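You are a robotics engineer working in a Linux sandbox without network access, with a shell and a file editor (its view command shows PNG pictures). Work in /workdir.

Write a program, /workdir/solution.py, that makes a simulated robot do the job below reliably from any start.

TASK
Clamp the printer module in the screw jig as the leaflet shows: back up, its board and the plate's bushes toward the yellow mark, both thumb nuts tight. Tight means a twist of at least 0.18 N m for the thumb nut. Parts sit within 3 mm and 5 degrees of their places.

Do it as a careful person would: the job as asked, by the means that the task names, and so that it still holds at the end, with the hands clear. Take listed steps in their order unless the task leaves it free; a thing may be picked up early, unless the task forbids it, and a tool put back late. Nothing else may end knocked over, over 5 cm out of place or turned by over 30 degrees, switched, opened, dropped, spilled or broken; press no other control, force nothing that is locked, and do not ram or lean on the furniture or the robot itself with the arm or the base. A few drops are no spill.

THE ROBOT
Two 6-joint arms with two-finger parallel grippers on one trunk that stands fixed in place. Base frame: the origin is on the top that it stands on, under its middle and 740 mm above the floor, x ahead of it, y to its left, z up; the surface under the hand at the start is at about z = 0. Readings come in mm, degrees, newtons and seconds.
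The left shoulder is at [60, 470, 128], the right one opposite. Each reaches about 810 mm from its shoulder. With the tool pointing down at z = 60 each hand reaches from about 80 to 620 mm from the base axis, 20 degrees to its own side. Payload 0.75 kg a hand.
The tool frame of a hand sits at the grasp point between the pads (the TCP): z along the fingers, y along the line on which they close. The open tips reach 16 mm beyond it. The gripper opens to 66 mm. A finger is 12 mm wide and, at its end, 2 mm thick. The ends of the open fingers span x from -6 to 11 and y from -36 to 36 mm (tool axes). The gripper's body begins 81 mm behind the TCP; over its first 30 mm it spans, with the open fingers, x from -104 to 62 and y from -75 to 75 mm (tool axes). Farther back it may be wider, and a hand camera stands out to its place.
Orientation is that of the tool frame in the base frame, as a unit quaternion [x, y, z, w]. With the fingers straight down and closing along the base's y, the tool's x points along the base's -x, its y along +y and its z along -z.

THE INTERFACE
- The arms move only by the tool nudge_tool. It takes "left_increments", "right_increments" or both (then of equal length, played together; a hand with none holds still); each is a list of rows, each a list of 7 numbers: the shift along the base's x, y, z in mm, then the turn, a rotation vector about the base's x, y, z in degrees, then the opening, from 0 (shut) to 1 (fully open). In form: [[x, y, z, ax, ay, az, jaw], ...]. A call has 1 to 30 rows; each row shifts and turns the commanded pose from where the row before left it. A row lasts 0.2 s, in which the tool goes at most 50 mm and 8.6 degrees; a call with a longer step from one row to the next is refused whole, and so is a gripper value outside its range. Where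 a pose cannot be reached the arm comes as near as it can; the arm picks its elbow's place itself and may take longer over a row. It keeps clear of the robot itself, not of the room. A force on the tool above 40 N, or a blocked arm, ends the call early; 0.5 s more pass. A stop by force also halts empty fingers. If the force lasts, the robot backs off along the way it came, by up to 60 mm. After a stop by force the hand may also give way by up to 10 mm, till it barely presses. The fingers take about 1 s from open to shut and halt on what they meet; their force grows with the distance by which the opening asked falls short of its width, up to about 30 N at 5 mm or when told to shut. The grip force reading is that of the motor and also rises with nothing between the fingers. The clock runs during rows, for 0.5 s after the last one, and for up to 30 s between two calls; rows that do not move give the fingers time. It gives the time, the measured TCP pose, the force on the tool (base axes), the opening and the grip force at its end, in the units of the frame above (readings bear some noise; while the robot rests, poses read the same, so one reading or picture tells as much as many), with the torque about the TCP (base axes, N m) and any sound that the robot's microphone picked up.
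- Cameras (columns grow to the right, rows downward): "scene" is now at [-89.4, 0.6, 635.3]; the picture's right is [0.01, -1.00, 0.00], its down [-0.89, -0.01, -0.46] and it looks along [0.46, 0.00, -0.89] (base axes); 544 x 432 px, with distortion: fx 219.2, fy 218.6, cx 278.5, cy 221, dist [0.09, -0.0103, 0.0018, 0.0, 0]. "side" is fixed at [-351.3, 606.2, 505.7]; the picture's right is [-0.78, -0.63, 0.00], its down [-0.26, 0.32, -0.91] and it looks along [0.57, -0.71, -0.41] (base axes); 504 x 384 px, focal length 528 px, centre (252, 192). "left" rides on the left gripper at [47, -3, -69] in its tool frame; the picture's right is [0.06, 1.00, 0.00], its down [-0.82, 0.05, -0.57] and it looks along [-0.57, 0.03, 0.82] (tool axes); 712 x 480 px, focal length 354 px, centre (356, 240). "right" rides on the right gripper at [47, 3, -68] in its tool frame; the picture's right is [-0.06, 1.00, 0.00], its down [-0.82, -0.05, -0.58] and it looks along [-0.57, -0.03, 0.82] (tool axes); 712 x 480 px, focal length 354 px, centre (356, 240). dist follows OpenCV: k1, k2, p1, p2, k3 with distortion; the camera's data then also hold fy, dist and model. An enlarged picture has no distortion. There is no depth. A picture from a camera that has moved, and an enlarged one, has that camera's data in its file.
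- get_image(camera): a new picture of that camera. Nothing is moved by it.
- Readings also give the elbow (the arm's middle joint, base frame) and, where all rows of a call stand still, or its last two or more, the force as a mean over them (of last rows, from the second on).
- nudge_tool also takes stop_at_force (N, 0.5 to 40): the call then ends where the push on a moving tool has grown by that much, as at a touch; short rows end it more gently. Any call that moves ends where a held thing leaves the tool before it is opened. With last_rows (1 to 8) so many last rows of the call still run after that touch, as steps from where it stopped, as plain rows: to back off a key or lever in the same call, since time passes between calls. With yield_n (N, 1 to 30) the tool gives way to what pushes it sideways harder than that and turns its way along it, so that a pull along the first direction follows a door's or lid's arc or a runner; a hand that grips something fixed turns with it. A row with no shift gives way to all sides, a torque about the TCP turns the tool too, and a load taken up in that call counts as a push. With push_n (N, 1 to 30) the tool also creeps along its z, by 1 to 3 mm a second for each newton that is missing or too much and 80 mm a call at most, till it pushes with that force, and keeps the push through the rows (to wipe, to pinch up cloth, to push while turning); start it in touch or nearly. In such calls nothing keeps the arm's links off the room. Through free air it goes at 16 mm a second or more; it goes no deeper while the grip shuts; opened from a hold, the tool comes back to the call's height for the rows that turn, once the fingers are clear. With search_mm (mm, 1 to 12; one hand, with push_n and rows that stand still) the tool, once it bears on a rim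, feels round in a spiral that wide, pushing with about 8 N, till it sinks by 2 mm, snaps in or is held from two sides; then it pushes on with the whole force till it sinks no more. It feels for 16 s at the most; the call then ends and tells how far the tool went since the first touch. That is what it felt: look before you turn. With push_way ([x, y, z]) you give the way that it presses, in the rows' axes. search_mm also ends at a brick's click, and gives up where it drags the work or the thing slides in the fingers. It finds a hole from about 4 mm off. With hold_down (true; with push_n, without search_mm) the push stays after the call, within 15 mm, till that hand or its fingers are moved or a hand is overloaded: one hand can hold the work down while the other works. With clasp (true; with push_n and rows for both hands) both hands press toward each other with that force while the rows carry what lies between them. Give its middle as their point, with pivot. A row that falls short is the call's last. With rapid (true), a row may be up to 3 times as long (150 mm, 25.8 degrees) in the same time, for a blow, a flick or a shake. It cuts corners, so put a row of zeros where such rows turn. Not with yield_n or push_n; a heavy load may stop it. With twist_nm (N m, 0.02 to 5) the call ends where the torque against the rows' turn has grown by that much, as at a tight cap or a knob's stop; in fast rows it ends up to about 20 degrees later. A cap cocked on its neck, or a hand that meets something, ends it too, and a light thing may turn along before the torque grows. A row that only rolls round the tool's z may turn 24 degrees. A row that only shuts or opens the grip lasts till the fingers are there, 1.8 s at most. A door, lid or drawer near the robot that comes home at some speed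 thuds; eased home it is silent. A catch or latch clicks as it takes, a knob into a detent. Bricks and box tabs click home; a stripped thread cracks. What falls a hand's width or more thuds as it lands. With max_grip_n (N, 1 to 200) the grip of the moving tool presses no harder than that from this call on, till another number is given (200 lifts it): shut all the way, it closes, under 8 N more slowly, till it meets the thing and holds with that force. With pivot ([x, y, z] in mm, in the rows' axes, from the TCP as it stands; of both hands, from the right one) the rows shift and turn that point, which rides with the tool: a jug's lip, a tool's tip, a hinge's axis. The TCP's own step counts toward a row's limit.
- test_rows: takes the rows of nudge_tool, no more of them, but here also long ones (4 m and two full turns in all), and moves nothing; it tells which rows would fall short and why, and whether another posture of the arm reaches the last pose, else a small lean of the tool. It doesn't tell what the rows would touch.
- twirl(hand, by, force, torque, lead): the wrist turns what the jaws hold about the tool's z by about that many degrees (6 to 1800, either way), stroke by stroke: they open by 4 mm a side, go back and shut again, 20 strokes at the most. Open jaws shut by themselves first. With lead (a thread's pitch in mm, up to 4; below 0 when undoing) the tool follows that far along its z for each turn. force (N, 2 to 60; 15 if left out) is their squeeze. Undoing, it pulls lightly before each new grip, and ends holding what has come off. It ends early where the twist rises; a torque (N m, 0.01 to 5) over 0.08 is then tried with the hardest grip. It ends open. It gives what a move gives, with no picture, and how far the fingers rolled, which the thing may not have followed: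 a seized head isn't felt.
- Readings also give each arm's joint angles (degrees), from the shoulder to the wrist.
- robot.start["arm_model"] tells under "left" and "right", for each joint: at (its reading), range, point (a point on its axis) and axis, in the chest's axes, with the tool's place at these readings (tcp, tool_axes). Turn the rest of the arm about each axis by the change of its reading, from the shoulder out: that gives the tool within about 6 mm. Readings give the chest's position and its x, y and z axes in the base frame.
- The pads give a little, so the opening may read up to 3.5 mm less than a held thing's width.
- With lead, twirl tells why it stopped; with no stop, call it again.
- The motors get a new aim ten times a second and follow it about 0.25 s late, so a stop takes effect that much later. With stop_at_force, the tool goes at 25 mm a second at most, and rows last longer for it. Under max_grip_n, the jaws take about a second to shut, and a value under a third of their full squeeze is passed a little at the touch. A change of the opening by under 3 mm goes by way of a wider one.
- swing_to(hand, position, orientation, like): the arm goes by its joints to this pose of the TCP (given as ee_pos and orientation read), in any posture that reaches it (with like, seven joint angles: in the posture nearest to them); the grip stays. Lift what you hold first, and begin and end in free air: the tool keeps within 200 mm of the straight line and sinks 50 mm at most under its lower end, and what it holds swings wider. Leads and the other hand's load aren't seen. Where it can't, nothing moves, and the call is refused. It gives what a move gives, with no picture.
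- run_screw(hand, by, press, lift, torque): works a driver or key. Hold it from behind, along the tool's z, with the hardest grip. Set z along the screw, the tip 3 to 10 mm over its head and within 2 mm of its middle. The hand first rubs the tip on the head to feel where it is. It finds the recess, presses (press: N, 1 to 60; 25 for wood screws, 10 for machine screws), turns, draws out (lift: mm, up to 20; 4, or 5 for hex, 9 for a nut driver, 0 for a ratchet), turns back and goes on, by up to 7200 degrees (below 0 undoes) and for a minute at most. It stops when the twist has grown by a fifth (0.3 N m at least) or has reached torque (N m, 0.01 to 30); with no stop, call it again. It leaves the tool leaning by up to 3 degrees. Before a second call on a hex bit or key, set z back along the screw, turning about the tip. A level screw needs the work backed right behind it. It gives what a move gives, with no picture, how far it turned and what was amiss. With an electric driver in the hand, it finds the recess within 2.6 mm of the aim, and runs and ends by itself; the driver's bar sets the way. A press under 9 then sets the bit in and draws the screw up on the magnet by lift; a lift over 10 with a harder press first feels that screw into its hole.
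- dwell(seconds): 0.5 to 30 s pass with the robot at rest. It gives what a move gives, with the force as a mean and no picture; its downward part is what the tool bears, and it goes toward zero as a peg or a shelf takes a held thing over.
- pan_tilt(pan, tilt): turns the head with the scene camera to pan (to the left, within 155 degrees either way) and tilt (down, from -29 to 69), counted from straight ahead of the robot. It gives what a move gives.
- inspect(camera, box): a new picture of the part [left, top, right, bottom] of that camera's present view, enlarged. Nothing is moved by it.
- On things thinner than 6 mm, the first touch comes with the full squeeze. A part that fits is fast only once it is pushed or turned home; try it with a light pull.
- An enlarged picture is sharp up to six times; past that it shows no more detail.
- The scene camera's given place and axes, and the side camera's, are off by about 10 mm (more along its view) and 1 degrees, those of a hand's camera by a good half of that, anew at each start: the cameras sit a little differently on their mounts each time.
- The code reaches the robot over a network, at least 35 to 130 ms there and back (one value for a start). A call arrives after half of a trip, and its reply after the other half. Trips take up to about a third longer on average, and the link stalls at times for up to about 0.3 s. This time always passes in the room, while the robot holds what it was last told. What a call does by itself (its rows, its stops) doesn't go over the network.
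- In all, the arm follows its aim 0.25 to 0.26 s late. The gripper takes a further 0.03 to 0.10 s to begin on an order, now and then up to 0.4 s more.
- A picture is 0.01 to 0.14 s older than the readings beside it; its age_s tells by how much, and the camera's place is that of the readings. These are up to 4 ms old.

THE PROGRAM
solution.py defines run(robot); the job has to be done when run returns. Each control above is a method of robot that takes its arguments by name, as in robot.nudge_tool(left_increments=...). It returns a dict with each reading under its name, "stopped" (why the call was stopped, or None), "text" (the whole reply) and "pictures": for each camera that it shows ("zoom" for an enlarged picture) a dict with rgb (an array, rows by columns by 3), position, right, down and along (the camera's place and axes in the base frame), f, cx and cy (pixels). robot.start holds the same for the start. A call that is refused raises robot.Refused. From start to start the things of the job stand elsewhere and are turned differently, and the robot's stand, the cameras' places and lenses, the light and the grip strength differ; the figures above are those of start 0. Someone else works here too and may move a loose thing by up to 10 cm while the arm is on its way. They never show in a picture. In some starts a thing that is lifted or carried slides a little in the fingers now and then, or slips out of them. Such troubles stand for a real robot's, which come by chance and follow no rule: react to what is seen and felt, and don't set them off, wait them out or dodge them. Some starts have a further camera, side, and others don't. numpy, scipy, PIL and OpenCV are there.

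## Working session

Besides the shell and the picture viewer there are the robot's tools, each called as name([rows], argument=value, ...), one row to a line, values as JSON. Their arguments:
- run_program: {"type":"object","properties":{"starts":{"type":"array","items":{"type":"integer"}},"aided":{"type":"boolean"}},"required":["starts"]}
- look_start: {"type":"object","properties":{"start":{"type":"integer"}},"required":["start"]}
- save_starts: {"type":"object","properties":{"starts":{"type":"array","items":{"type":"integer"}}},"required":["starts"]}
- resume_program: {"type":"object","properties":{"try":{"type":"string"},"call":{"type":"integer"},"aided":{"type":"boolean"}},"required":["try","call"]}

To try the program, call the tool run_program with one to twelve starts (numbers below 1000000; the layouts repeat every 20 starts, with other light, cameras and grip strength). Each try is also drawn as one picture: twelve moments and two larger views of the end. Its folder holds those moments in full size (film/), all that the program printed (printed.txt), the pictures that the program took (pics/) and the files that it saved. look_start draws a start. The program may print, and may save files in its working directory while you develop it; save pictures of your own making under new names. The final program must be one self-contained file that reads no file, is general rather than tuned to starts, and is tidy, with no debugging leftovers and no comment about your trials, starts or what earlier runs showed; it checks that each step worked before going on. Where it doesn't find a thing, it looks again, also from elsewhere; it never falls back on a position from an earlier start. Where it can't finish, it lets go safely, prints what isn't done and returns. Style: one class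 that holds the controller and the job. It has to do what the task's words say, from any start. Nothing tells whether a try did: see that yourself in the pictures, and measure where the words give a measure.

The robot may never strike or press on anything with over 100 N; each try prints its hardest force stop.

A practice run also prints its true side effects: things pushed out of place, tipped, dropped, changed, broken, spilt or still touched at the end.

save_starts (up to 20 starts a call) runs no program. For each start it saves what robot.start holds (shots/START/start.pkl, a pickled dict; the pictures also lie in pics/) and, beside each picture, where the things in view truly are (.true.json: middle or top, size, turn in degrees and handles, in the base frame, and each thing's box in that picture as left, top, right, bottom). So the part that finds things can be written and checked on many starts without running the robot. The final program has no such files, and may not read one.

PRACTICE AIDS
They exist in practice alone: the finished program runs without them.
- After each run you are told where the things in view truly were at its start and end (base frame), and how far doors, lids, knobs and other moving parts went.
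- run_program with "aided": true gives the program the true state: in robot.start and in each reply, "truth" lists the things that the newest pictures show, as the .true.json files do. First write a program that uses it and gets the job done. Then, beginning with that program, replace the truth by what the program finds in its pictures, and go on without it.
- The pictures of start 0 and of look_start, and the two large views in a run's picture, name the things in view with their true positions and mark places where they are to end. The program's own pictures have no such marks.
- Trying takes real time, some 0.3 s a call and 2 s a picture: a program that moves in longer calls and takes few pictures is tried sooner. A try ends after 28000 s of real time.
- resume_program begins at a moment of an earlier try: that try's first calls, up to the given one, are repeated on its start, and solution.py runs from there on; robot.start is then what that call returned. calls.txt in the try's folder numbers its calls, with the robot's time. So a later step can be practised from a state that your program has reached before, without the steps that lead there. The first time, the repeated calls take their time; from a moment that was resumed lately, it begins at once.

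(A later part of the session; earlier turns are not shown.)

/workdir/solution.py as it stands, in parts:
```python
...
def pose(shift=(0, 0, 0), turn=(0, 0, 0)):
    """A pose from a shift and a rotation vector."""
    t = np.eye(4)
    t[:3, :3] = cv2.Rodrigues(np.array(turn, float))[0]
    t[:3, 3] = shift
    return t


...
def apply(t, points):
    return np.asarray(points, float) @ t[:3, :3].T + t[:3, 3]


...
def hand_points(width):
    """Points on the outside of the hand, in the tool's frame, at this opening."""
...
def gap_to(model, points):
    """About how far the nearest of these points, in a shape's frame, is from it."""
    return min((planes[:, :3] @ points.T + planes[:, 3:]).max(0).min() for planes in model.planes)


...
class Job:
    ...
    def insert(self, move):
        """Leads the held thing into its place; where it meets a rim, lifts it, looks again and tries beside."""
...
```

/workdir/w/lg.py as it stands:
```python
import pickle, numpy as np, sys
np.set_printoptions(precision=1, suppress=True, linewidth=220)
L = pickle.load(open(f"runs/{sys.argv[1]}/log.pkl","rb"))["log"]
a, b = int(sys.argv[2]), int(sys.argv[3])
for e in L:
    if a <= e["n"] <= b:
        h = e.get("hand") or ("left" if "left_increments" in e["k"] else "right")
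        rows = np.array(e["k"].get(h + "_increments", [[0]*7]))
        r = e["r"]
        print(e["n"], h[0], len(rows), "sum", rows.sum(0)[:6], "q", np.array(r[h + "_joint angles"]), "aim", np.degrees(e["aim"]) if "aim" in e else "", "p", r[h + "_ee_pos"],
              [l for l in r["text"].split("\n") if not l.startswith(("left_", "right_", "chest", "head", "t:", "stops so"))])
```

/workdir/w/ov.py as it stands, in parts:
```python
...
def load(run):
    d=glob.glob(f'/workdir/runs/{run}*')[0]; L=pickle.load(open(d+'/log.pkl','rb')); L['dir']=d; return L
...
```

```bash
cd /workdir && grep -v "  see" runs/016_start19/notes.txt | cut -c1-200 | sed -n 1,90p
```

```text
[1|1] swing left [-0.5  0.2  0.2  0.   0.   0. ]
[2|5]     step l 348.8 left [ 0.14  0.42 -0.79  0.11  0.23  0.23] lag [-0.18 -1.54  0.08  0.14 -0.15  0.01] F [9.3, -4.0, 5.5]
[3|6] swing right [ 0.3 -0.4  0.   0.   0.   0. ]
[4|8]     step r 185.2 left [-1.63  2.09 -0.39  0.    0.11  0.23] lag [ 0.34 -0.2   0.26 -0.13 -0.22  0.08] F [1.4, 0.8, 5.1]
[7|10] FIND jig True [221.7  -81.42  -0.01] tilt 0 4 [(1.0, 7), (1.0, 7), (0.99, 7)] 6.1s true []
[8|10] FIND nest True [ 92.81 186.01   0.01] tilt 0 4 [(0.95, 8), (0.95, 8), (0.95, 8)] 8.3s true [('nest', [94.0, 181.0, 11.0], 125.0, 0)]
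[9|10] FIND module True [242.18 111.18   0.  ] tilt 0 4 [(0.95, 9), (0.94, 9), (0.94, 9)] 4.6s true [('module', [243.0, 102.0, 16.0], 108.0, 180)]
[10|10] FIND plate True [ 299.77 -437.65    0.  ] tilt 0 4 [(0.86, 10), (0.86, 10), (0.86, 10)] 5.3s true [('plate', [275.0, -447.0, 11.0], 82.0, 0)]
[11|10] FIND nut 1 True [ 261.93 -238.49   -0.  ] tilt 0 4 [(0.97, 11), (0.97, 11), (0.97, 11)] 4.7s true [('nut', [250.0, -248.0, 8.0], -54.0, 0), ('nut', [316.0, -22.0, 8.0], 148.0, 0)]
[13|10] FIND nut 2 True [322.84 -11.    -0.  ] tilt 0 8 [(0.95, 13), (0.93, 13), (0.93, 13)] 11.4s true [('nut', [250.0, -248.0, 8.0], -54.0, 0), ('nut', [316.0, -22.0, 8.0], 148.0, 0)]
[14|22] grip left 20 -> 20.0 0.1
[16|24] grip left 66 -> 66.0 0.2
[18|26] grip right 20 -> 19.7 0.0
[20|28] grip right 66 -> 65.6 0.1
[21|28] checkpoint 
[21|28] PLAN nest [ 94.56 186.06   0.01] left cost 1.54 grasp [-43.7  -26.15  23.94] [-0.    0.98  0.21] to jig [ 0.  0. 12.] 12.6s
[22|37]     step l 327.0 left [-0.35  2.07 -1.7   0.37  0.2  -0.16] lag [ 0.09 -0.19 -0.43  0.05 -0.26 -0.33] F [0.4, 7.9, -2.8]
[24|39]     step l 67.5 left [ 0.21 -0.68  0.82 -0.   -0.01  0.02] lag [ 0.05 -0.11 -0.12 -0.09 -0.06  0.09] F [0.1, -0.9, 4.1]
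[26|41]     step l 39.8 left [-0.09 -0.09 -0.53  0.1  -0.15 -0.16] lag [ 0.2   0.03 -0.04 -0.23 -0.15  0.18] F [-0.1, -1.8, 4.8]
[28|42]     step l 5.4 left [ 0.78  0.93  0.41 -0.07 -0.05  0.08] lag [ 0.12 -0.33  0.21 -0.21 -0.18  0.19] F [0.1, -1.4, 6.0]
[29|45]     step l 24.9 left [-0.09  1.58 -3.04  0.28  0.18  0.07] lag [-0.25  0.18  0.4   0.06 -0.62  0.04] F [-1.2, -1.2, 9.5]
[30|46]     step l 3.4 left [-0.65  1.64 -2.31  0.6   0.07 -0.28] lag [-0.05  0.27  0.15  0.33 -0.14 -0.5 ] F [-0.7, -2.8, 11.5]
[31|47]     step l 2.9 left [-0.76  1.65 -2.01  0.59  0.07 -0.18] lag [ 0.24  0.24  0.12  0.36 -0.05 -0.4 ] F [1.3, -0.5, 13.7]
[33|49] grip left 0 -> 22.4 27.3
[34|51]     step l 25.0 left [ 0.48  0.4  -0.45 -0.1  -0.32  0.27] lag [ 0.08 -1.64 -0.56 -0.15  0.14  0.43] F [0.8, 0.8, -9.3]
[36|54]     step l 20.0 left [ 0.46  1.38  0.14  0.   -0.11 -0.08] lag [ 0.12 -1.9  -0.37 -0.08  0.21 -0.02] F [0.6, 0.6, -8.9]
[37|55]     step l 40.5 left [ 0.36  0.63  1.72 -0.02 -0.17  0.26] lag [ 0.16 -1.98 -0.63 -0.11  0.58  0.27] F [0.5, 0.1, -8.7]
[38|58] nudge_tool ["left hand out of reach, approached as far as the arm can: row 9 (row 9: the arm would meet the robot's body; short by 26.0 mm and 3.0 degrees)"]
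[38|58]     step l 314.2 left [  56.58 -190.03    0.51    0.01   -2.61  -21.24] lag [ -5.26  38.09 -63.78  -2.9   19.19 -30.49] F [0.5, 11.2, -3.8]
[39|59] swing left [-0.08  0.3   0.3   0.    0.    0.  ]
[40|60] nudge_tool ["left hand out of reach, approached as far as the arm can: row 2 (row 2: the arm would meet the robot's body; short by 6.0 mm and 1.0 degrees)"]
[40|60]     step l 198.3 left [  56.58 -189.63    0.71    0.01   -2.61  -21.24] lag [ -5.26  38.   -63.7   -2.9   19.19 -30.49] F [0.1, 9.0, -2.0]
[41|61] swing left [0.06 0.13 0.02 0.   0.   0.  ]
[42|62] nudge_tool ["left hand out of reach, approached as far as the arm can: row 2 (row 2: the arm would meet the robot's body; short by 5.0 mm and 1.0 degrees)"]
[42|62]     step l 197.9 left [  56.48 -189.43    0.71    0.01   -2.61  -21.24] lag [ -5.24  37.97 -63.65  -2.9   19.18 -30.47] F [0.9, 9.5, -2.8]
[43|63] swing left [ 0.09 -0.18 -0.09  0.    0.    0.  ]
[44|64] nudge_tool ["left hand out of reach, approached as far as the arm can: row 2 (row 2: the arm would meet the robot's body; short by 6.0 mm and 1.0 degrees)"]
[44|64]     step l 197.7 left [  56.48 -189.43    0.61    0.01   -2.61  -21.24] lag [ -5.24  37.98 -63.64  -2.9   19.17 -30.47] F [0.0, 8.3, -1.0]
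[44|64] TROUBLE the left hand does not get where it has to go
[45|65] swing left [0.06 0.13 0.02 0.   0.   0.  ]
[46|67]     step l 121.2 left [ 1.07  0.58 -1.72 -0.17 -0.08  0.01] lag [ 0.02 -1.93  0.54 -0.19 -0.17  0.21] F [0.0, -10.1, -2.1]
[47|68]     step l 58.2 left [-0.7  -2.23  0.56 -0.19 -0.08  0.02] lag [-0.01  0.04 -0.18 -0.24 -0.12  0.38] F [-0.7, -0.9, 5.1]
[48|70]     step l 6.2 left [-0.12 -1.18  0.48 -0.16 -0.01 -0.38] lag [ 0.15 -0.1  -0.04 -0.3  -0.22  0.01] F [-0.1, -2.1, 3.6]
[49|71]     step l 5.2 left [ 0.31 -0.7   0.27  0.07 -0.04 -0.03] lag [ 0.08  0.03 -0.12 -0.21 -0.01 -0.1 ] F [0.0, -1.9, 4.2]
[50|72]     step l 5.4 left [-0.07 -0.68 -0.53 -0.19  0.02  0.02] lag [-0.14 -0.03  0.11 -0.23 -0.42  0.35] F [-0.3, 3.0, 1.9]
[51|74]     step l 6.1 left [ 0.15 -0.06 -0.77 -0.01 -0.   -0.33] lag [-0.13 -0.01  0.18 -0.28 -0.37  0.03] F [-1.0, -0.9, 8.6]
[51|74]     lower [-0.25  0.17  2.76  0.    0.01  0.33] 0.07 [-1.0, -0.9, 8.6]
[52|75]     lower [-0.18  0.4   2.4   0.04  0.13  0.23] 0.84 [0.2, 8.7, 10.6]
[53|77]     lower [-0.08  0.38  1.84  0.33  0.29  0.14] 1.37 [-1.5, 11.7, 19.3]
[55|79] grip left 32 -> 32.4 0.1
[56|81]     step l 20.0 left [-1.44  0.14 -0.78  0.03  0.14  0.01] lag [ 0.15 -1.77 -0.55  0.13  0.09  0.19] F [0.5, 0.6, -7.9]
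[57|83]     step l 58.8 left [ 1.4  -0.41  0.81  0.01 -0.01  0.08] lag [-0.14 -1.86 -0.71 -0.02  0.3  -0.1 ] F [1.0, 0.2, -7.0]
[58|90]     step l 347.1 left [-2.27 -0.83 -0.96 -0.12 -0.19 -0.26] lag [ 0.12 -0.6   0.06  0.05 -0.19  0.26] F [-8.4, 2.3, -7.0]
[61|91] FIND nest True [ 94.84 186.1    0.01] tilt 0 4 [(0.95, 61), (0.95, 61), (0.95, 61)] 9.3s true [('nest', [93.0, 181.0, 11.0], 125.0, 0)]
[62|91] FIND module True [244.04 110.06   0.  ] tilt 0 4 [(0.95, 62), (0.93, 62), (0.93, 62)] 8.5s true [('module', [243.0, 102.0, 16.0], 108.0, 180)]
[63|91] FIND plate True [ 300.15 -438.31    0.  ] tilt 0 4 [(0.85, 63), (0.84, 63), (0.83, 63)] 9.2s true [('plate', [275.0, -447.0, 11.0], 82.0, 0)]
[64|91] FIND nut 1 True [323.94 -11.54  -0.  ] tilt 0 4 [(0.93, 64), (0.93, 64), (0.93, 64)] 4.9s true [('nut', [250.0, -248.0, 8.0], -54.0, 0), ('nut', [316.0, -22.0, 8.0], 148.0, 0)]
[66|91] FIND nut 2 True [ 262.62 -238.81   -0.  ] tilt 0 8 [(0.97, 66), (0.95, 66), (0.95, 66)] 7.4s true [('nut', [250.0, -248.0, 8.0], -54.0, 0), ('nut', [316.0, -22.0, 8.0], 148.0, 0)]
[66|91] checkpoint 
[66|91] PLAN nest [ 95.27 186.34   0.01] left cost 1.56 grasp [-43.7  -26.15  23.94] [-0.    0.98  0.21] to jig [ 0.  0. 12.] 5.9s
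[67|110]     step l 329.9 left [-1.14 -0.63  1.16 -0.01  0.03 -0.13] lag [ 0.29 -0.17 -0.78 -0.14  0.08  0.07] F [1.6, 7.9, -2.1]
[69|112]     step l 66.1 left [ 1.64 -1.2  -2.05 -0.23 -0.01 -0.14] lag [-0.14 -0.    0.29 -0.33 -0.74 -0.02] F [0.9, -1.2, 5.2]
[71|114]     step l 41.8 left [-0.05 -0.23  0.32  0.    0.1  -0.24] lag [ 0.04 -0.16  0.12 -0.17 -0.17 -0.18] F [0.1, -1.1, 5.2]
[73|116]     step l 4.4 left [ 0.66 -0.09  0.27 -0.28  0.15  0.19] lag [-0.26 -0.37  0.31 -0.08 -0.43 -0.01] F [-1.1, -0.7, 5.7]
[74|118]     step l 24.8 left [-0.92  0.18 -2.29  0.19  0.2  -0.19] lag [-0.04  0.19  0.27 -0.   -0.63 -0.23] F [1.7, -0.5, 10.0]
[76|120] grip left 0 -> 11.8 26.7
[77|122]     step l 25.0 left [-0.24 -0.65  0.63  0.32 -0.03 -0.03] lag [ 0.04 -1.59 -1.02  0.08  0.56 -0.08] F [-0.1, -0.3, -8.0]
[79|124]     step l 20.0 left [-0.1   0.9   0.57 -0.07 -0.01  0.36] lag [ 0.07 -1.95 -0.62  0.09  0.3   0.35] F [-0.2, 0.0, -9.6]
[80|126]     step l 42.7 left [ 0.41  1.01  0.58 -0.02 -0.2   0.32] lag [ 0.13 -2.01 -0.58 -0.09  0.41  0.55] F [-0.2, -0.1, -7.1]
[81|129] nudge_tool ["left hand out of reach, approached as far as the arm can: row 9 (row 9: the arm would meet the robot's body; short by 9.0 mm and 1.0 degrees)"]
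[81|129]     step l 318.2 left [  62.57 -194.15    2.46    0.53   -0.79  -22.14] lag [ -6.55  40.82 -69.58  -1.73  22.41 -33.27] F [0.9, 10.5, -3.3]
[82|129] swing left [ 0.13  0.66 -0.67  0.01 -0.   -0.11]
[83|130] nudge_tool ["left hand out of reach, approached as far as the arm can: row 1 (row 1: the arm would meet the robot's body; short by 3.0 mm and 0.0 degrees)"]
[83|130]     step l 204.0 left [  62.45 -193.32    1.88    0.65   -0.79  -22.13] lag [ -6.54  40.79 -69.41  -1.7   22.39 -33.26] F [0.2, 2.5, -0.5]
[83|130] TROUBLE the left hand does not get where it has to go
[84|131] swing left [ 0.05  0.13  0.02  0.13  0.02 -0.1 ]
[85|133]     step l 116.6 left [-0.43 -2.07 -1.63 -0.07 -0.21  0.05] lag [ 0.24 -1.39  0.03 -0.21 -0.    0.38] F [-0.8, -10.4, -2.5]
[86|135]     step l 62.7 left [ 2.33  1.82 -0.62 -0.   -0.16  0.09] lag [-0.15 -0.45  0.62 -0.44 -0.5   0.13] F [1.0, -0.8, 3.8]
[87|136]     step l 6.7 left [ 0.27 -0.35 -0.65 -0.03 -0.02  0.06] lag [-0.13 -0.18  0.28 -0.34 -0.52  0.2 ] F [-1.4, -1.0, 4.3]
[88|138]     step l 6.5 left [-0.62 -0.78 -0.51 -0.02  0.01  0.02] lag [-0.04 -0.11  0.15 -0.28 -0.45  0.25] F [-0.4, -1.2, 3.9]
[89|139]     step l 6.5 left [-0.72 -0.08 -0.18  0.03 -0.06 -0.03] lag [ 0.28 -0.23  0.23 -0.33 -0.35  0.32] F [-1.4, -1.8, 4.2]
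[90|141]     step l 6.1 left [-1.02 -1.4   1.1   0.37 -0.03  0.31] lag [ 0.2   0.05 -0.42 -0.1   0.38  0.32] F [0.4, -2.0, 4.5]
[90|141]     lower [-0.37  1.37  1.03 -0.24 -0.28 -0.31] 0.35 [0.4, -2.0, 4.5]
[91|142]     lower [-0.24  1.08 -0.36 -0.17 -0.05 -0.39] 0.85 [-0.5, 7.2, 13.6]
[92|144]     lower [-0.11  1.   -0.3  -0.05 -0.08 -0.5 ] 1.63 [-1.5, 12.9, 21.4]
[94|146] grip left 32 -> 31.7 0.1
[95|148]     step l 20.0 left [-0.72 -0.03 -1.24  0.13 -0.06 -0.35] lag [ 0.09 -1.51 -0.63 -0.17  0.04  0.19] F [0.2, -0.1, -8.8]
[96|149]     step l 65.2 left [ 1.15 -0.16  0.1   0.05  0.23 -0.1 ] lag [-0.47 -1.69 -0.66  0.06  0.1  -0.33] F [-0.8, 0.1, -7.4]
[97|156]     step l 345.7 left [-0.1  -0.85 -0.32 -0.02  0.12  0.12] lag [ 0.01 -0.2  -0.69  0.02  0.16  0.38] F [-7.5, 1.3, -6.3]
[100|157] FIND nest True [ 95.91 186.76   0.  ] tilt 0 4 [(0.95, 100), (0.95, 100), (0.95, 100)] 6.6s true [('nest', [93.0, 182.0, 11.0], 125.0, 0)]
```

```bash
cd /workdir && grep -l "robot's body" runs/*/notes.txt; cat > w/body.py <<'E'
import sys,pickle,glob; sys.path.insert(0,'.')
import solution as S, numpy as np
from scipy.spatial.transform import Rotation as R
np.set_printoptions(precision=1,suppress=True,linewidth=200)
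for f in glob.glob('runs/*/log.pkl'):
    try: L=pickle.load(open(f,'rb'))
    except Exception as e: continue
    seen=set()
    for c in L['log']:
        t=c['r']['text']
        if "robot's body" in t or "other arm" in t or "itself" in t:
            h=c.get('hand','left'); r=c['r']
            at=S.pose(r[h+'_ee_pos']); at[:3,:3]=R.from_quat(r[h+'_orientation']).as_matrix()
            k=tuple((at[:3,3]/10).round())
            if k in seen: continue
            seen.add(k)
            P=S.apply(at,S.hand_points(12))
            print(f[5:-8],c['n'],h,at[:3,3],'x',at[:3,0].round(2).tolist(),'z',at[:3,2].round(2).tolist(),'gap %.0f'%S.gap_to(S.ROBOT,P),r[h+'_elbow'],[l for l in t.split('\n') if 'reach' in l][0][60:])
E
python3 w/body.py
```

```text
runs/016_start19/notes.txt
012_start2 368 right [87.2 74.6 87.5] x [0.84, -0.3, 0.46] z [0.42, -0.19, -0.89] gap -8 [31.3, -184.6, 231.3] ow 3 (row 3: the arm would meet the robot's body; short by 16.0 mm and 7.0 degrees)
012_start2 371 left [340.7 365.9 242.7] x [-1.0, 0.0, -0.04] z [0.04, -0.06, -1.0] gap 163 [47.5, 474.6, 434.5] ow 16 (row 16: the arm would meet the robot's body; short by 0.0 mm and 7.0 degrees)Traceback (most recent call last):
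  File "/workdir/w/body.py", line 18, in <module>
    print(f[5:-8],c['n'],h,at[:3,3],'x',at[:3,0].round(2).tolist(),'z',at[:3,2].round(2).tolist(),'gap %.0f'%S.gap_to(S.ROBOT,P),r[h+'_elbow'],[l for l in t.split('\n') if 'reach' in l][0][60:])
                                                                                                                                               ~~~~~~~~~~~~~~~~~~~~~~~~~~~~~~~~~~~~~~~~~~^^^
IndexError: list index out of range
```

View /workdir/start0/pics/000_side.png

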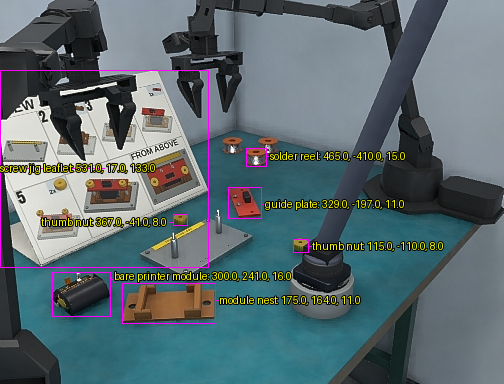

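```bash
cd /workdir && sed -i 's/if "robot.s body" in t or "other arm" in t or "itself" in t:/if "robot\x27s body" in t and "reach" in t:/' w/body.py && python3 w/body.py; grep -v "  see" runs/016_start19/notes.txt | grep -v "FIND\|lower" | cut -c1-170 | grep -B2 "TROUBLE the left\|PLAN" | sed -n 14,70p
```

```text
012_start2 368 right [87.2 74.6 87.5] x [0.84, -0.3, 0.46] z [0.42, -0.19, -0.89] gap -8 [31.3, -184.6, 231.3] ow 3 (row 3: the arm would meet the robot's body; short by 16.0 mm and 7.0 degrees)
012_start2 371 left [340.7 365.9 242.7] x [-1.0, 0.0, -0.04] z [0.04, -0.06, -1.0] gap 163 [47.5, 474.6, 434.5] ow 16 (row 16: the arm would meet the robot's body; short by 0.0 mm and 7.0 degrees)
[83|130]     step l 204.0 left [  62.45 -193.32    1.88    0.65   -0.79  -22.13] lag [ -6.54  40.79 -69.41  -1.7   22.39 -33.26] F [0.2, 2.5, -0.5]
[83|130] TROUBLE the left hand does not get where it has to go
--
[97|156]     step l 345.7 left [-0.1  -0.85 -0.32 -0.02  0.12  0.12] lag [ 0.01 -0.2  -0.69  0.02  0.16  0.38] F [-7.5, 1.3, -6.3]
[105|157] checkpoint 
[105|157] PLAN nest [ 96.55 186.84   0.01] left cost 1.56 grasp [-43.7  -26.15  23.94] [-0.    0.98  0.21] to jig [ 0.  0. 12.] 4.2s
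--
[123|198] nudge_tool ["left hand out of reach, approached as far as the arm can: row 2 (row 2: the arm would meet the robot's body; short by 6.0 mm and 1.0 degrees)"]
[123|198]     step l 204.7 left [  61.47 -194.45    1.79    0.14   -0.78  -22.43] lag [ -6.27  40.95 -69.66  -1.78  22.   -33.33] F [-0.4, 8.0, -1.1]
[123|198] TROUBLE the left hand does not get where it has to go
--
[137|223]     step l 347.4 left [ 0.14 -1.33  1.6  -0.29 -0.3   0.31] lag [-0.02 -0.13 -0.89  0.2   0.35  0.51] F [-7.1, 1.6, -6.8]
[145|224] checkpoint 
[145|224] PLAN nest [ 95.6  186.69   0.01] left cost 1.56 grasp [43.7  26.15 23.94] [-0.   -0.98  0.21] to jig [ 0.  0. 12.] 2.3s
--
[164|263] nudge_tool ["left hand out of reach, approached as far as the arm can: row 2 (row 2: the arm would meet the robot's body; short by 6.0 mm and 1.0 degrees)"]
[164|263]     step l 204.8 left [  60.05 -195.4     1.87    0.29   -0.81  -22.5 ] lag [ -6.19  40.82 -69.43  -1.94  21.82 -33.71] F [1.2, 9.2, -2.5]
[164|263] TROUBLE the left hand does not get where it has to go
--
[179|290]     step l 347.5 left [ 0.56  0.72  2.06  0.15 -0.07 -0.08] lag [-0.13 -0.01 -1.05 -0.11  0.49  0.13] F [-9.4, 3.4, -6.4]
[187|291] checkpoint 
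[187|291] PLAN nest [ 93.36 186.82   0.  ] left cost 1.56 grasp [-43.7  -26.15  23.94] [-0.    0.98  0.21] to jig [ 0.  0. 12.] 9.4s
--
[201|329]     step l 351.8 left [ 0.64 -1.82 -1.37 -0.1  -0.15  0.06] lag [ 0.07 -0.12 -0.48 -0.03 -0.    0.37] F [-8.6, 2.7, -6.0]
[209|330] checkpoint 
[209|330] PLAN nest [ 93.25 186.42   0.  ] left cost 1.56 grasp [-43.7  -26.15  23.94] [-0.    0.98  0.21] to jig [ 0.  0. 12.] 4.3s
--
[223|369]     step l 349.8 left [ 1.19  0.55  1.46 -0.26 -0.21 -0.05] lag [-0.39 -0.17 -0.74  0.1   0.22 -0.06] F [-9.3, 2.5, -6.5]
[231|370] checkpoint 
[231|370] PLAN nest [ 93.34 186.23   0.  ] left cost 1.56 grasp [-43.7  -26.15  23.94] [-0.    0.98  0.21] to jig [ 0.  0. 12.] 4.5s
--
[245|408]     step l 351.7 left [ 2.73 -1.2   0.59 -0.07 -0.04  0.03] lag [-0.2   0.29 -1.03  0.04  0.18  0.32] F [-8.2, 2.2, -6.2]
[253|409] checkpoint 
[253|409] PLAN nest [ 93.22 185.83   0.  ] left cost 1.56 grasp [43.7  26.15 23.94] [-0.   -0.98  0.21] to jig [ 0.  0. 12.] 3.6s
--
[270|447] nudge_tool ["left hand out of reach, approached as far as the arm can: row 2 (row 2: the arm would meet the robot's body; short by 7.0 mm and 1.0 degrees)"]
[270|447]     step l 205.6 left [  61.84 -195.38    1.01   -0.02   -1.07  -22.03] lag [ -6.22  41.42 -70.22  -2.21  22.09 -32.69] F [-0.1, 9.7, -2.2]
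[270|447] TROUBLE the left hand does not get where it has to go
--
[284|472]     step l 345.1 left [ 1.09 -0.8   0.96 -0.32 -0.23  0.08] lag [-0.28 -0.   -0.85  0.17  0.19  0.07] F [-6.5, 1.0, -2.9]
[292|473] checkpoint 
[292|473] PLAN nest [ 94.31 186.33   0.  ] left cost 1.56 grasp [43.7  26.15 23.94] [-0.   -0.98  0.21] to jig [ 0.  0. 12.] 2.1s
--
[310|516]     step l 349.5 left [ 0.93 -0.07  1.05 -0.04 -0.47  0.18] lag [-0.19 -0.12 -0.79 -0.03  0.1   0.36] F [-9.3, 1.9, -5.7]
[318|517] checkpoint 
[318|517] PLAN nest [ 89.75 186.6    0.  ] left cost 1.56 grasp [-43.7  -26.15  23.94] [-0.    0.98  0.21] to jig [ 0.  0. 12.] 1.5sTraceback (most recent call last):
  File "/workdir/w/body.py", line 9, in <module>
    for c in L['log']:
             ~^^^^^^^
TypeError: list indices must be integers or slices, not str
```

```bash
cd /workdir && sed -i "s#runs/\*/log.pkl#runs/01[2-9]*/log.pkl#" w/body.py && python3 w/body.py; python3 w/lg.py 016_start19 37 39 | cut -c1-200 | head -40; ls runs/016_start19/film; python3 -c "
import pickle,numpy as np
s=pickle.load(open('shots/19/start.pkl','rb')); print(s['arm_model']['left'])"
```

```text
012_start2 368 right [87.2 74.6 87.5] x [0.84, -0.3, 0.46] z [0.42, -0.19, -0.89] gap -8 [31.3, -184.6, 231.3] ow 3 (row 3: the arm would meet the robot's body; short by 16.0 mm and 7.0 degrees)
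012_start2 371 left [340.7 365.9 242.7] x [-1.0, 0.0, -0.04] z [0.04, -0.06, -1.0] gap 163 [47.5, 474.6, 434.5] ow 16 (row 16: the arm would meet the robot's body; short by 0.0 mm and 7.0 degrees)
016_start19 38 left [ 84.7  84.5 109.5] x [0.91, 0.34, 0.22] z [0.22, 0.04, -0.97] gap -35 [54.2, 355.5, 408.0] w 9 (row 9: the arm would meet the robot's body; short by 26.0 mm and 3.0 degrees)
016_start19 81 left [ 79.7  87.7 111.1] x [0.91, 0.36, 0.23] z [0.22, 0.05, -0.97] gap -36 [52.2, 358.5, 413.4] w 9 (row 9: the arm would meet the robot's body; short by 9.0 mm and 1.0 degrees)
37 l 4 sum [ 0.4  1.  41.  -0.  -0.1  0.3] q [ 99.6  -6.4   0.  121.2 -11.1  72.4 -43.2] aim [ 99.7  -8.4 120.6 -11.2  72.9 -43. ] p [50.5, 192.9, 111.9] ["left joints allow a turn about the tool's z 
38 l 20 sum [  90.1 -292.   -10.6    2.8   -4.5  -33. ] q [ 92.9  10.6   0.  100.4 -13.3  72.4 -62.6] aim [ 87.6  48.7  36.7 -16.2  91.6 -93.1] p [84.7, 84.5, 109.5] ["left hand out of reach, approach
39 r 1 sum [0 0 0 0 0 0] q [ 19.2 -11.3   0.  101.5  -0.2  90.3  19.2] aim  p [341.9, -372.5, 233.2] []
00_0s.png
01_37s.png
02_60s.png
03_91s.png
04_125s.png
05_166s.png
06_207s.png
07_290s.png
08_330s.png
09_432s.png
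10_498s.png
11_553s.png
{'at': [62.78, 34.16, 0.0, 38.12, 0.01, 108.48, 62.67], 'range': [[-175.0, 175.0], [-104.0, 70.0], [0.0, 0.0], [2.0, 178.0], [-175.0, 175.0], [-105.0, 126.0], [-175.0, 175.0]], 'point': [[60.0, 470.0, -48.0], [60.0, 470.0, 0.0], [60.0, 470.0, 0.0], [159.6, 276.4, 214.8], [246.7, 107.0, 275.7], [290.3, 22.3, 306.2], [289.7, 23.5, 201.4]], 'axis': [[0.0, 0.0, -1.0], [0.8892, 0.4575, 0.0], [0.0, 0.0, 0.0], [0.8892, 0.4575, 0.0], [-0.4357, 0.847, -0.3044], [0.8893, 0.4574, -0.0002], [0.0062, -0.0117, 0.9999]], 'slides': [False, False, False, False, False, False, False], 'tcp': [289.2, 24.6, 106.4], 'tool_axes': [[-1.0, 0.0012, 0.0055], [0.0012, 0.9999, 0.0117], [-0.0054, 0.0117, -0.9999]]}
```

```bash
cd /workdir && for s in 6 11 12 14 15 18; do echo == $s; grep -v "  see" runs/016_start$s/notes.txt | grep -B3 -A9 "STOPPED" | grep -v "twist\|regrip" | awk '/STOPPED/ && !/torque|twist/ {p=1} {a[NR]=$0} END{for(i=1;i<=NR;i++) if(a[i]~/STOPPED/ && a[i]!~/torque|twist/){for(j=i-3;j<=i+1;j++) print a[j]; print "--"}}' | cut -c1-200; done
```

```text
== 6
[537|779]     lower [13.98  4.34 51.69 -1.07  3.13 -0.11] -2.42 [-4.1, 9.6, 2.6]
[538|780]     lower [17.5   5.16 48.76 -1.32  3.16 -0.73] -2.93 [-9.6, 19.0, 1.3]
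[539|782]     lower [17.55  3.   26.74 -2.9   4.82 -0.98] -4.56 [9.3, -13.5, 2.2]
[540|784] STOPPED stopped in row 10 (left hand): the force on the tool passed its limit at 40 N (the readings are from after the stop); the commanded pose is now the measured one
[540|784] TROUBLE the left arm was stopped
--
== 11
[114|183] grip left 0 -> 58.8 29.7
[115|185]     step l 25.0 left [ 0.84 -0.65  0.91 -0.29 -0.35 -0.01] lag [ 0.02 -2.87 -0.26  0.01 -0.43 -0.04] F [-0.4, 1.0, -7.4]
[117|187]     step l 20.0 left [-0.4   0.41 -1.48  0.14  0.18 -0.01] lag [ 0.01 -2.61 -0.29  0.02 -0.14 -0.05] F [1.9, -3.2, -5.2]
[118|189] STOPPED stopped in row 4 (left hand): the held thing left the tool; the commanded pose is now the measured one
[118|189] TROUBLE the left arm was stopped
--
== 12
[288|452] grip right 0 -> 27.2 23.3
[289|454]     step r 25.0 left [-0.1  -0.64  1.58  0.07 -0.08  0.1 ] lag [-0.04 -3.13 -0.58 -0.04  0.13 -0.11] F [0.3, -0.3, -6.8]
[291|456]     step r 20.0 left [-0.23  0.31 -0.58  0.01  0.01 -0.01] lag [-0.   -2.88 -0.75 -0.02  0.1  -0.07] F [1.2, 0.8, -6.5]
[292|457] STOPPED stopped in row 1 (right hand): the held thing left the tool; the commanded pose is now the measured one
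[292|457] TROUBLE the right arm was stopped
--
== 14
[131|206]     step r 25.0 left [0.17 0.37 1.03 0.19 0.04 0.03] lag [ 0.07 -2.5  -0.99  0.09  0.31 -0.03] F [0.3, -0.5, -7.2]
[133|208]     step r 20.0 left [-0.44 -1.12 -0.23 -0.06 -0.05  0.1 ] lag [ 0.08 -2.64 -0.59  0.01  0.15 -0.1 ] F [0.1, -1.0, -7.3]
[134|210]     step r 26.7 left [ 0.54  0.37 -0.57  0.19 -0.13 -0.26] lag [ 0.05 -2.55 -0.67  0.   -0.11  0.13] F [-0.5, -0.7, -6.6]
[135|213] STOPPED stopped in row 6 (right hand): the held thing left the tool; the commanded pose is now the measured one
[135|213] TROUBLE the right arm was stopped
--
[168|288]   true [('module', [319.0, -172.0, 92.0], 90.0, 174)] est [ 317.63 -173.08   77.14] off [81.3   0.37 60.58  0.46 -0.24  0.3 ]
[169|290]     step r 61.8 left [ 0.39 -2.03  1.38 -0.12 -0.21  0.41] lag [ 0.15 -2.5   0.18 -0.04  0.07  0.12] F [6.5, 9.5, -0.6]
[170|290]   true [('module', [262.0, -146.0, 89.0], 89.0, 171)] est [ 260.31 -146.06   76.23] off [ 54.4  -57.25  59.71   0.1    0.16  -0.29]
[171|292] STOPPED stopped in row 5 (right hand): the held thing left the tool; the commanded pose is now the measured one
[171|292] TROUBLE the right arm was stopped
--
== 15
[213|312]     trim [ 0.06  0.21 -4.8   0.41  0.42 -0.  ] [ 0.   -0.21 -0.  ]
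[214|313]     trim [-0.55 -0.08 -4.99  0.26  0.59 -0.  ] [ 0. -0. -0.]
[214|313]     lower [ 0.5   0.1  11.5  -0.26 -0.59  0.43] -0.93 [-1.0, -0.5, -0.1]
[215|314] STOPPED stopped in row 4 (right hand): the force on the tool passed its limit at 40 N (the readings are from after the stop); the commanded pose is now the measured one
[215|314] TROUBLE the right arm was stopped
--
== 18
[154|224]     step l 3.1 left [ 0.26  0.42  0.74 -0.11 -0.12 -0.08] lag [ 0.09 -2.89 -0.8  -0.1   0.08 -0.22] F [0.0, 1.9, -6.5]
[156|226] grip left 0 -> 59.1 20.5
[157|228]     step l 25.0 left [-0.54  0.62  1.31 -0.17 -0.15 -0.05] lag [ 0.06 -3.11 -0.58  0.02 -0.   -0.06] F [-1.4, 1.4, -7.7]
[159|232] STOPPED stopped in row 6 (left hand): the held thing left the tool; the commanded pose is now the measured one
[159|232] TROUBLE the left arm was stopped
--
```

```bash
cd /workdir && grep -v "  see" runs/016_start6/notes.txt | awk -F'[[|]' '$2>=150 && $2<=240' | cut -c1-190 | head -90
```

```text
[151|233]     step l 8.0 left [-1.71  0.19  1.44 -0.28 -0.07  0.38] lag [ 0.01 -2.99 -0.5  -0.3   0.11  0.51] F [2.0, -6.9, -5.0]
[152|234]     step l 2.2 left [-1.13  0.48  1.74  0.19  0.16  0.33] lag [ 0.25 -2.79 -0.02 -0.18  0.08  0.53] F [7.0, -16.7, -1.8]
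[153|234]   true [('nest', [267.0, -43.0, 66.0], -90.0, 5)] est [281.54 -45.24  53.01] off [ 0.53  1.34 40.98  0.22 -0.18 -0.3 ]
[153|234]     trim [-0.54 -1.36 -3.48 -0.22  0.18  0.3 ] [0.37 0.   0.  ]
[154|236]     trim [-1.04  1.62 -3.3   0.46  0.43  0.2 ] [-0.45  0.    0.32]
[155|237]     trim [-1.13  0.51 -3.33  0.23  0.43  0.2 ] [-0.16  0.12  0.  ]
[156|239]     trim [-0.48 -0.72 -3.51 -0.11  0.17  0.41] [0.24 0.   0.35]
[157|240]     trim [-0.68  0.27 -3.49  0.34  0.44  0.09] [-0.  0.  0.]
[157|240]     lower [ 0.65 -0.25 40.99 -0.34 -0.44 -0.09] -1.19 [0.2, -0.3, -2.0]
[158|242]     lower [ 0.21 -0.23 35.84 -0.58  0.01 -0.05] -0.16 [-1.8, 5.5, 0.0]
[159|243]     lower [ 0.8  -0.28 34.86 -0.7   0.01 -0.05] 0.05 [-3.8, 10.9, 1.4]
[160|244]     lower [ 0.9  -0.18 34.76 -0.7   0.01 -0.05] 0.16 [-3.6, 9.1, 3.9]
[161|246]     lower [ 1.29 -0.08 34.76 -0.7   0.01 -0.05] 0.21 [-5.2, 15.0, 4.5]
[162|247]     lower [ 1.37  0.43 34.76 -0.7   0.01 -0.05] 0.29 [-3.1, 7.4, 5.1]
[163|248]     lower [ 1.37  0.43 34.76 -0.7   0.01 -0.05] 0.42 [-4.4, 10.1, 7.0]
[164|250]     lower [ 1.26  0.63 34.67 -0.71  0.11  0.08] 0.46 [-7.3, 14.7, 4.9]
[165|251]     lower [ 1.19  0.64 34.57 -0.7   0.23  0.1 ] 0.5 [-4.8, 12.3, 7.7]
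[166|253]     lower [ 1.27  0.69 34.51 -0.82  0.22  0.1 ] 0.56 [-5.0, 14.8, 4.8]
[167|254]     lower [ 1.27  0.69 34.51 -0.82  0.22  0.1 ] 0.67 [-3.7, 13.2, 7.4]
[168|256]     lower [ 1.27  0.69 34.51 -0.82  0.22  0.1 ] 0.77 [-4.4, 7.1, 10.0]
[169|257]     lower [ 1.28  0.85 34.57 -0.7   0.23  0.1 ] 0.89 [-2.5, 2.6, 12.6]
[170|258]     lower [ 1.28  0.85 34.47 -0.7   0.23  0.1 ] 0.99 [-4.1, 5.0, 13.4]
[171|260]     step l 7.1 left [-0.28  1.84 -6.53  0.79  0.34  0.05] lag [ 0.12 -2.13  0.33 -0.2  -0.45  0.32] F [4.1, -15.0, 3.3]
[171|260]     lower [ 2.05  0.3  35.22  0.33 -0.79 -0.05] -1.91 [4.1, -15.0, 3.3]
[172|261]     lower [ 2.03  0.36 35.16  0.21 -0.79 -0.05] 0.39 [-6.1, 13.0, 6.1]
[173|262]     lower [ 1.96  0.48 34.96  0.21 -0.68 -0.04] 0.71 [-6.4, 16.4, 8.4]
[174|264]     lower [ 1.84  0.47 34.5   0.09 -0.34  0.01] 0.85 [-7.1, 18.5, 11.1]
[175|265]     lower [ 1.71  0.54 34.07  0.2  -0.01  0.16] 1.01 [-6.8, 17.8, 10.4]
[175|265] blocked [ 1.71  0.54 34.07  0.2  -0.01  0.16]
[177|268]     step l 7.9 left [-1.25  1.86  0.27 -0.14 -0.23  0.12] lag [-0.01 -3.36  0.23 -0.12 -0.33  0.36] F [3.2, -8.8, -5.2]
[178|269]     step l 2.3 left [-0.98  1.88  0.01 -0.13 -0.01  0.01] lag [ 0.21 -3.43  1.1  -0.28 -1.    0.51] F [4.9, -17.7, -1.5]
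[179|270]     step l 2.1 left [-0.47  1.63 -0.8  -0.02 -0.01  0.02] lag [ 0.2  -3.36  1.04 -0.31 -1.04  0.52] F [6.3, -17.7, -0.6]
[180|270]   true [('nest', [267.0, -44.0, 69.0], -90.0, 7)] est [282.78 -46.18  58.31] off [ 1.49  2.58 46.29  4.12 -0.57  0.7 ]
[180|270]     trim [-1.61 -3.18 -8.57 -4.12  0.57 -0.7 ] [ 0.42  0.31 -0.81]
[181|272]     trim [-0.38 -0.55 -8.58 -3.66  0.19 -0.16] [-0.   -0.19 -0.  ]
[182|273]     trim [-1.89 -1.07 -9.42 -3.66  0.53 -0.14] [-0.    0.18 -0.  ]
[183|275]     trim [-0.64 -1.12 -9.55 -3.66  0.3  -0.16] [ 0.   -0.12 -0.  ]
[184|276]     trim [-1.97 -1.6  -9.79 -3.66  0.65 -0.13] [ 0.    0.22 -0.  ]
[185|278]     trim [ -0.59  -1.31 -10.38  -3.54   0.2   -0.29] [ 0.   -0.14 -0.  ]
[186|279]     trim [ -2.04  -1.93 -12.37  -3.44   0.66  -0.38] [ 0.    0.19 -0.36]
[187|280]     trim [ -0.93  -1.61 -12.1   -3.44   0.18  -0.07] [ 0.14 -0.   -0.  ]
[188|282]     lower [ 1.34  0.63 50.01  3.33 -0.29  0.07] -1.47 [-2.7, 9.0, -4.7]
[189|283]     lower [ 1.44  0.25 43.83  3.09  0.06 -0.04] -0.18 [-0.5, 2.0, 1.6]
[190|284]     lower [ 1.48  0.21 39.34  2.97  0.39 -0.02] -0.11 [-4.3, 12.0, 1.8]
[191|286]     lower [ 1.22  0.56 36.57  2.85  0.61  0.1 ] 0.09 [-3.7, 12.0, 4.4]
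[192|287]     lower [ 1.04  0.83 35.4   2.73  0.73  0.11] 0.25 [-2.9, 7.9, 8.7]
[193|289]     lower [ 1.09  0.91 35.41  2.73  0.72  0.23] 0.42 [-5.5, 14.3, 6.7]
[194|290]     lower [ 0.99  0.91 35.14  2.62  0.96  0.14] 0.44 [-6.1, 14.3, 8.1]
[195|292]     lower [ 0.99  0.91 35.14  2.62  0.96  0.14] 0.6 [-5.7, 15.0, 6.2]
[196|293]     lower [ 0.93  0.92 35.04  2.62  1.07  0.15] 0.69 [-7.5, 18.5, 7.7]
[197|294]     lower [ 1.02  0.92 35.04  2.62  1.07  0.15] 0.83 [-6.0, 15.1, 8.9]
[198|296]     lower [ 0.86  0.99 34.49  2.5   1.4   0.29] 0.69 [-6.3, 10.9, 11.2]
[199|297]     step l 6.8 left [-0.91  1.21 -7.3   0.86  0.17 -0.02] lag [-0.04 -2.43  0.57 -0.06 -0.77  0.17] F [3.7, -14.9, 2.2]
[199|297]     lower [ 1.4   0.96 36.    0.16 -0.86  0.02] -2.21 [3.7, -14.9, 2.2]
[200|299]     lower [ 1.21  1.11 35.47 -0.07 -0.4   0.07] 0.02 [-8.3, 19.0, 4.9]
[201|300]     lower [ 1.2   1.21 35.38 -0.08 -0.3   0.19] 0.33 [-6.6, 15.0, 7.1]
[202|301]     lower [ 1.02  1.29 34.82 -0.19  0.16  0.24] 0.36 [-8.4, 19.1, 9.0]
[203|303]     lower [ 0.97  1.26 34.56 -0.31  0.39  0.26] 0.57 [-8.2, 17.2, 10.0]
[204|304]     lower [ 0.83  1.4  34.31 -0.43  0.59  0.51] 0.77 [-4.0, 5.9, 15.1]
[205|306]     lower [ 0.63  1.33 33.81 -0.43  0.94  0.55] 0.93 [-7.8, 19.1, 10.0]
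[206|307]     lower [ 0.55  1.22 33.62 -0.43  1.15  0.68] 1.17 [-5.5, 10.3, 14.5]
[206|307] blocked [ 0.55  1.22 33.62 -0.43  1.15  0.68]
[208|309]     step l 7.8 left [-0.61  0.57 -1.56  0.25  0.05  0.34] lag [ 0.25 -3.04  0.5  -0.32 -0.67  0.45] F [5.8, -18.7, -1.8]
[209|309]   true [('nest', [265.0, -43.0, 69.0], -91.0, 4)] est [280.24 -45.93  56.61] off [ 1.22  0.04 44.59  0.37 -0.46 -0.09]
[209|309]     trim [-0.48 -0.08 -7.09 -0.37  0.46  0.09] [-0.   -0.13  0.  ]
[210|311]     trim [-0.94 -0.43 -7.44 -0.49  0.68  0.11] [ 0. -0.  0.]
[210|311]     lower [ 1.65  0.37 44.95  0.49 -0.68 -0.11] -1.35 [-0.6, -0.7, -0.6]
[211|313]     lower [ 1.41  0.53 35.91  0.13 -0.   -0.08] -0.61 [-5.6, 15.7, -2.3]
[212|314]     lower [ 1.44  0.84 35.11  0.13  0.11 -0.07] 0.09 [-5.2, 9.4, 5.9]
[213|316]     lower [ 1.43  0.9  35.05  0.02  0.11 -0.07] 0.22 [-7.2, 17.5, 4.6]
[214|317]     lower [ 1.42  1.   35.05  0.02  0.11 -0.07] 0.37 [-4.7, 13.7, 8.4]
[215|318]     lower [ 1.26  1.17 34.69 -0.1   0.45  0.08] 0.24 [-5.5, 12.9, 8.7]
[216|320]     lower [ 1.26  1.27 34.69 -0.1   0.45  0.08] 0.35 [-4.3, 11.3, 7.7]
[217|321]     lower [ 1.26  1.27 34.69 -0.1   0.45  0.08] 0.47 [-8.0, 18.6, 7.1]
[218|322]     lower [ 1.14  1.35 34.33 -0.21  0.79  0.11] 0.3 [-7.6, 19.0, 6.5]
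[219|324]     step l 7.4 left [-1.24  1.58 -7.17  0.92  0.49 -0.05] lag [ 0.2  -2.35  0.49  0.05 -0.51  0.31] F [4.3, -14.1, 2.4]
[219|324]     lower [ 1.78  1.38 35.91  0.48 -0.93  0.06] -2.14 [4.3, -14.1, 2.4]
[220|325]     lower [ 1.78  1.48 35.81  0.48 -0.93  0.06] 0.4 [-6.1, 16.0, 6.3]
[221|327]     lower [ 1.62  1.65 35.45  0.36 -0.6   0.2 ] 0.52 [-6.2, 18.7, 10.2]
[222|328]     lower [ 1.48  1.52 35.09  0.25 -0.37  0.22] 0.75 [-6.2, 15.3, 10.6]
[223|330]     lower [ 1.38  1.64 34.68  0.24 -0.03  0.25] 0.89 [-8.3, 17.8, 10.5]
[224|331]     lower [ 1.34  1.61 34.42  0.13  0.2   0.28] 1.1 [-7.2, 18.0, 13.9]
[224|331] blocked [ 1.34  1.61 34.42  0.13  0.2   0.28]
[226|333]     step l 8.0 left [-1.06 -1.3  -0.78 -0.22  0.02 -0.19] lag [ 0.31 -3.09  0.55 -0.24 -0.24  0.38] F [5.9, -16.2, -1.8]
[227|334]     step l 1.8 left [-1.07  0.17 -0.32  0.21  0.04  0.19] lag [ 0.33 -3.    0.39  0.04 -0.48  0.67] F [5.8, -16.4, -0.9]
[228|334]   true [('nest', [266.0, -42.0, 68.0], -91.0, 4)] est [280.86 -44.93  55.22] off [ 0.22  0.68 43.2   0.16 -0.3  -0.1 ]
[228|334]     trim [-0.84 -0.15 -5.69 -0.16  0.3   0.1 ] [-0.  0.  0.]
[228|334]     lower [ 0.22  0.68 43.2   0.16 -0.3  -0.1 ] -2.78 [5.8, -16.4, -0.9]
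[229|336]     lower [-0.18  0.18 37.15 -0.08  0.15 -0.09] -0.18 [-3.1, 7.6, 0.3]
[230|338]     lower [ 1.04  0.78 35.13 -0.08  0.27 -0.08] -0.1 [-3.2, 8.4, 1.9]
```

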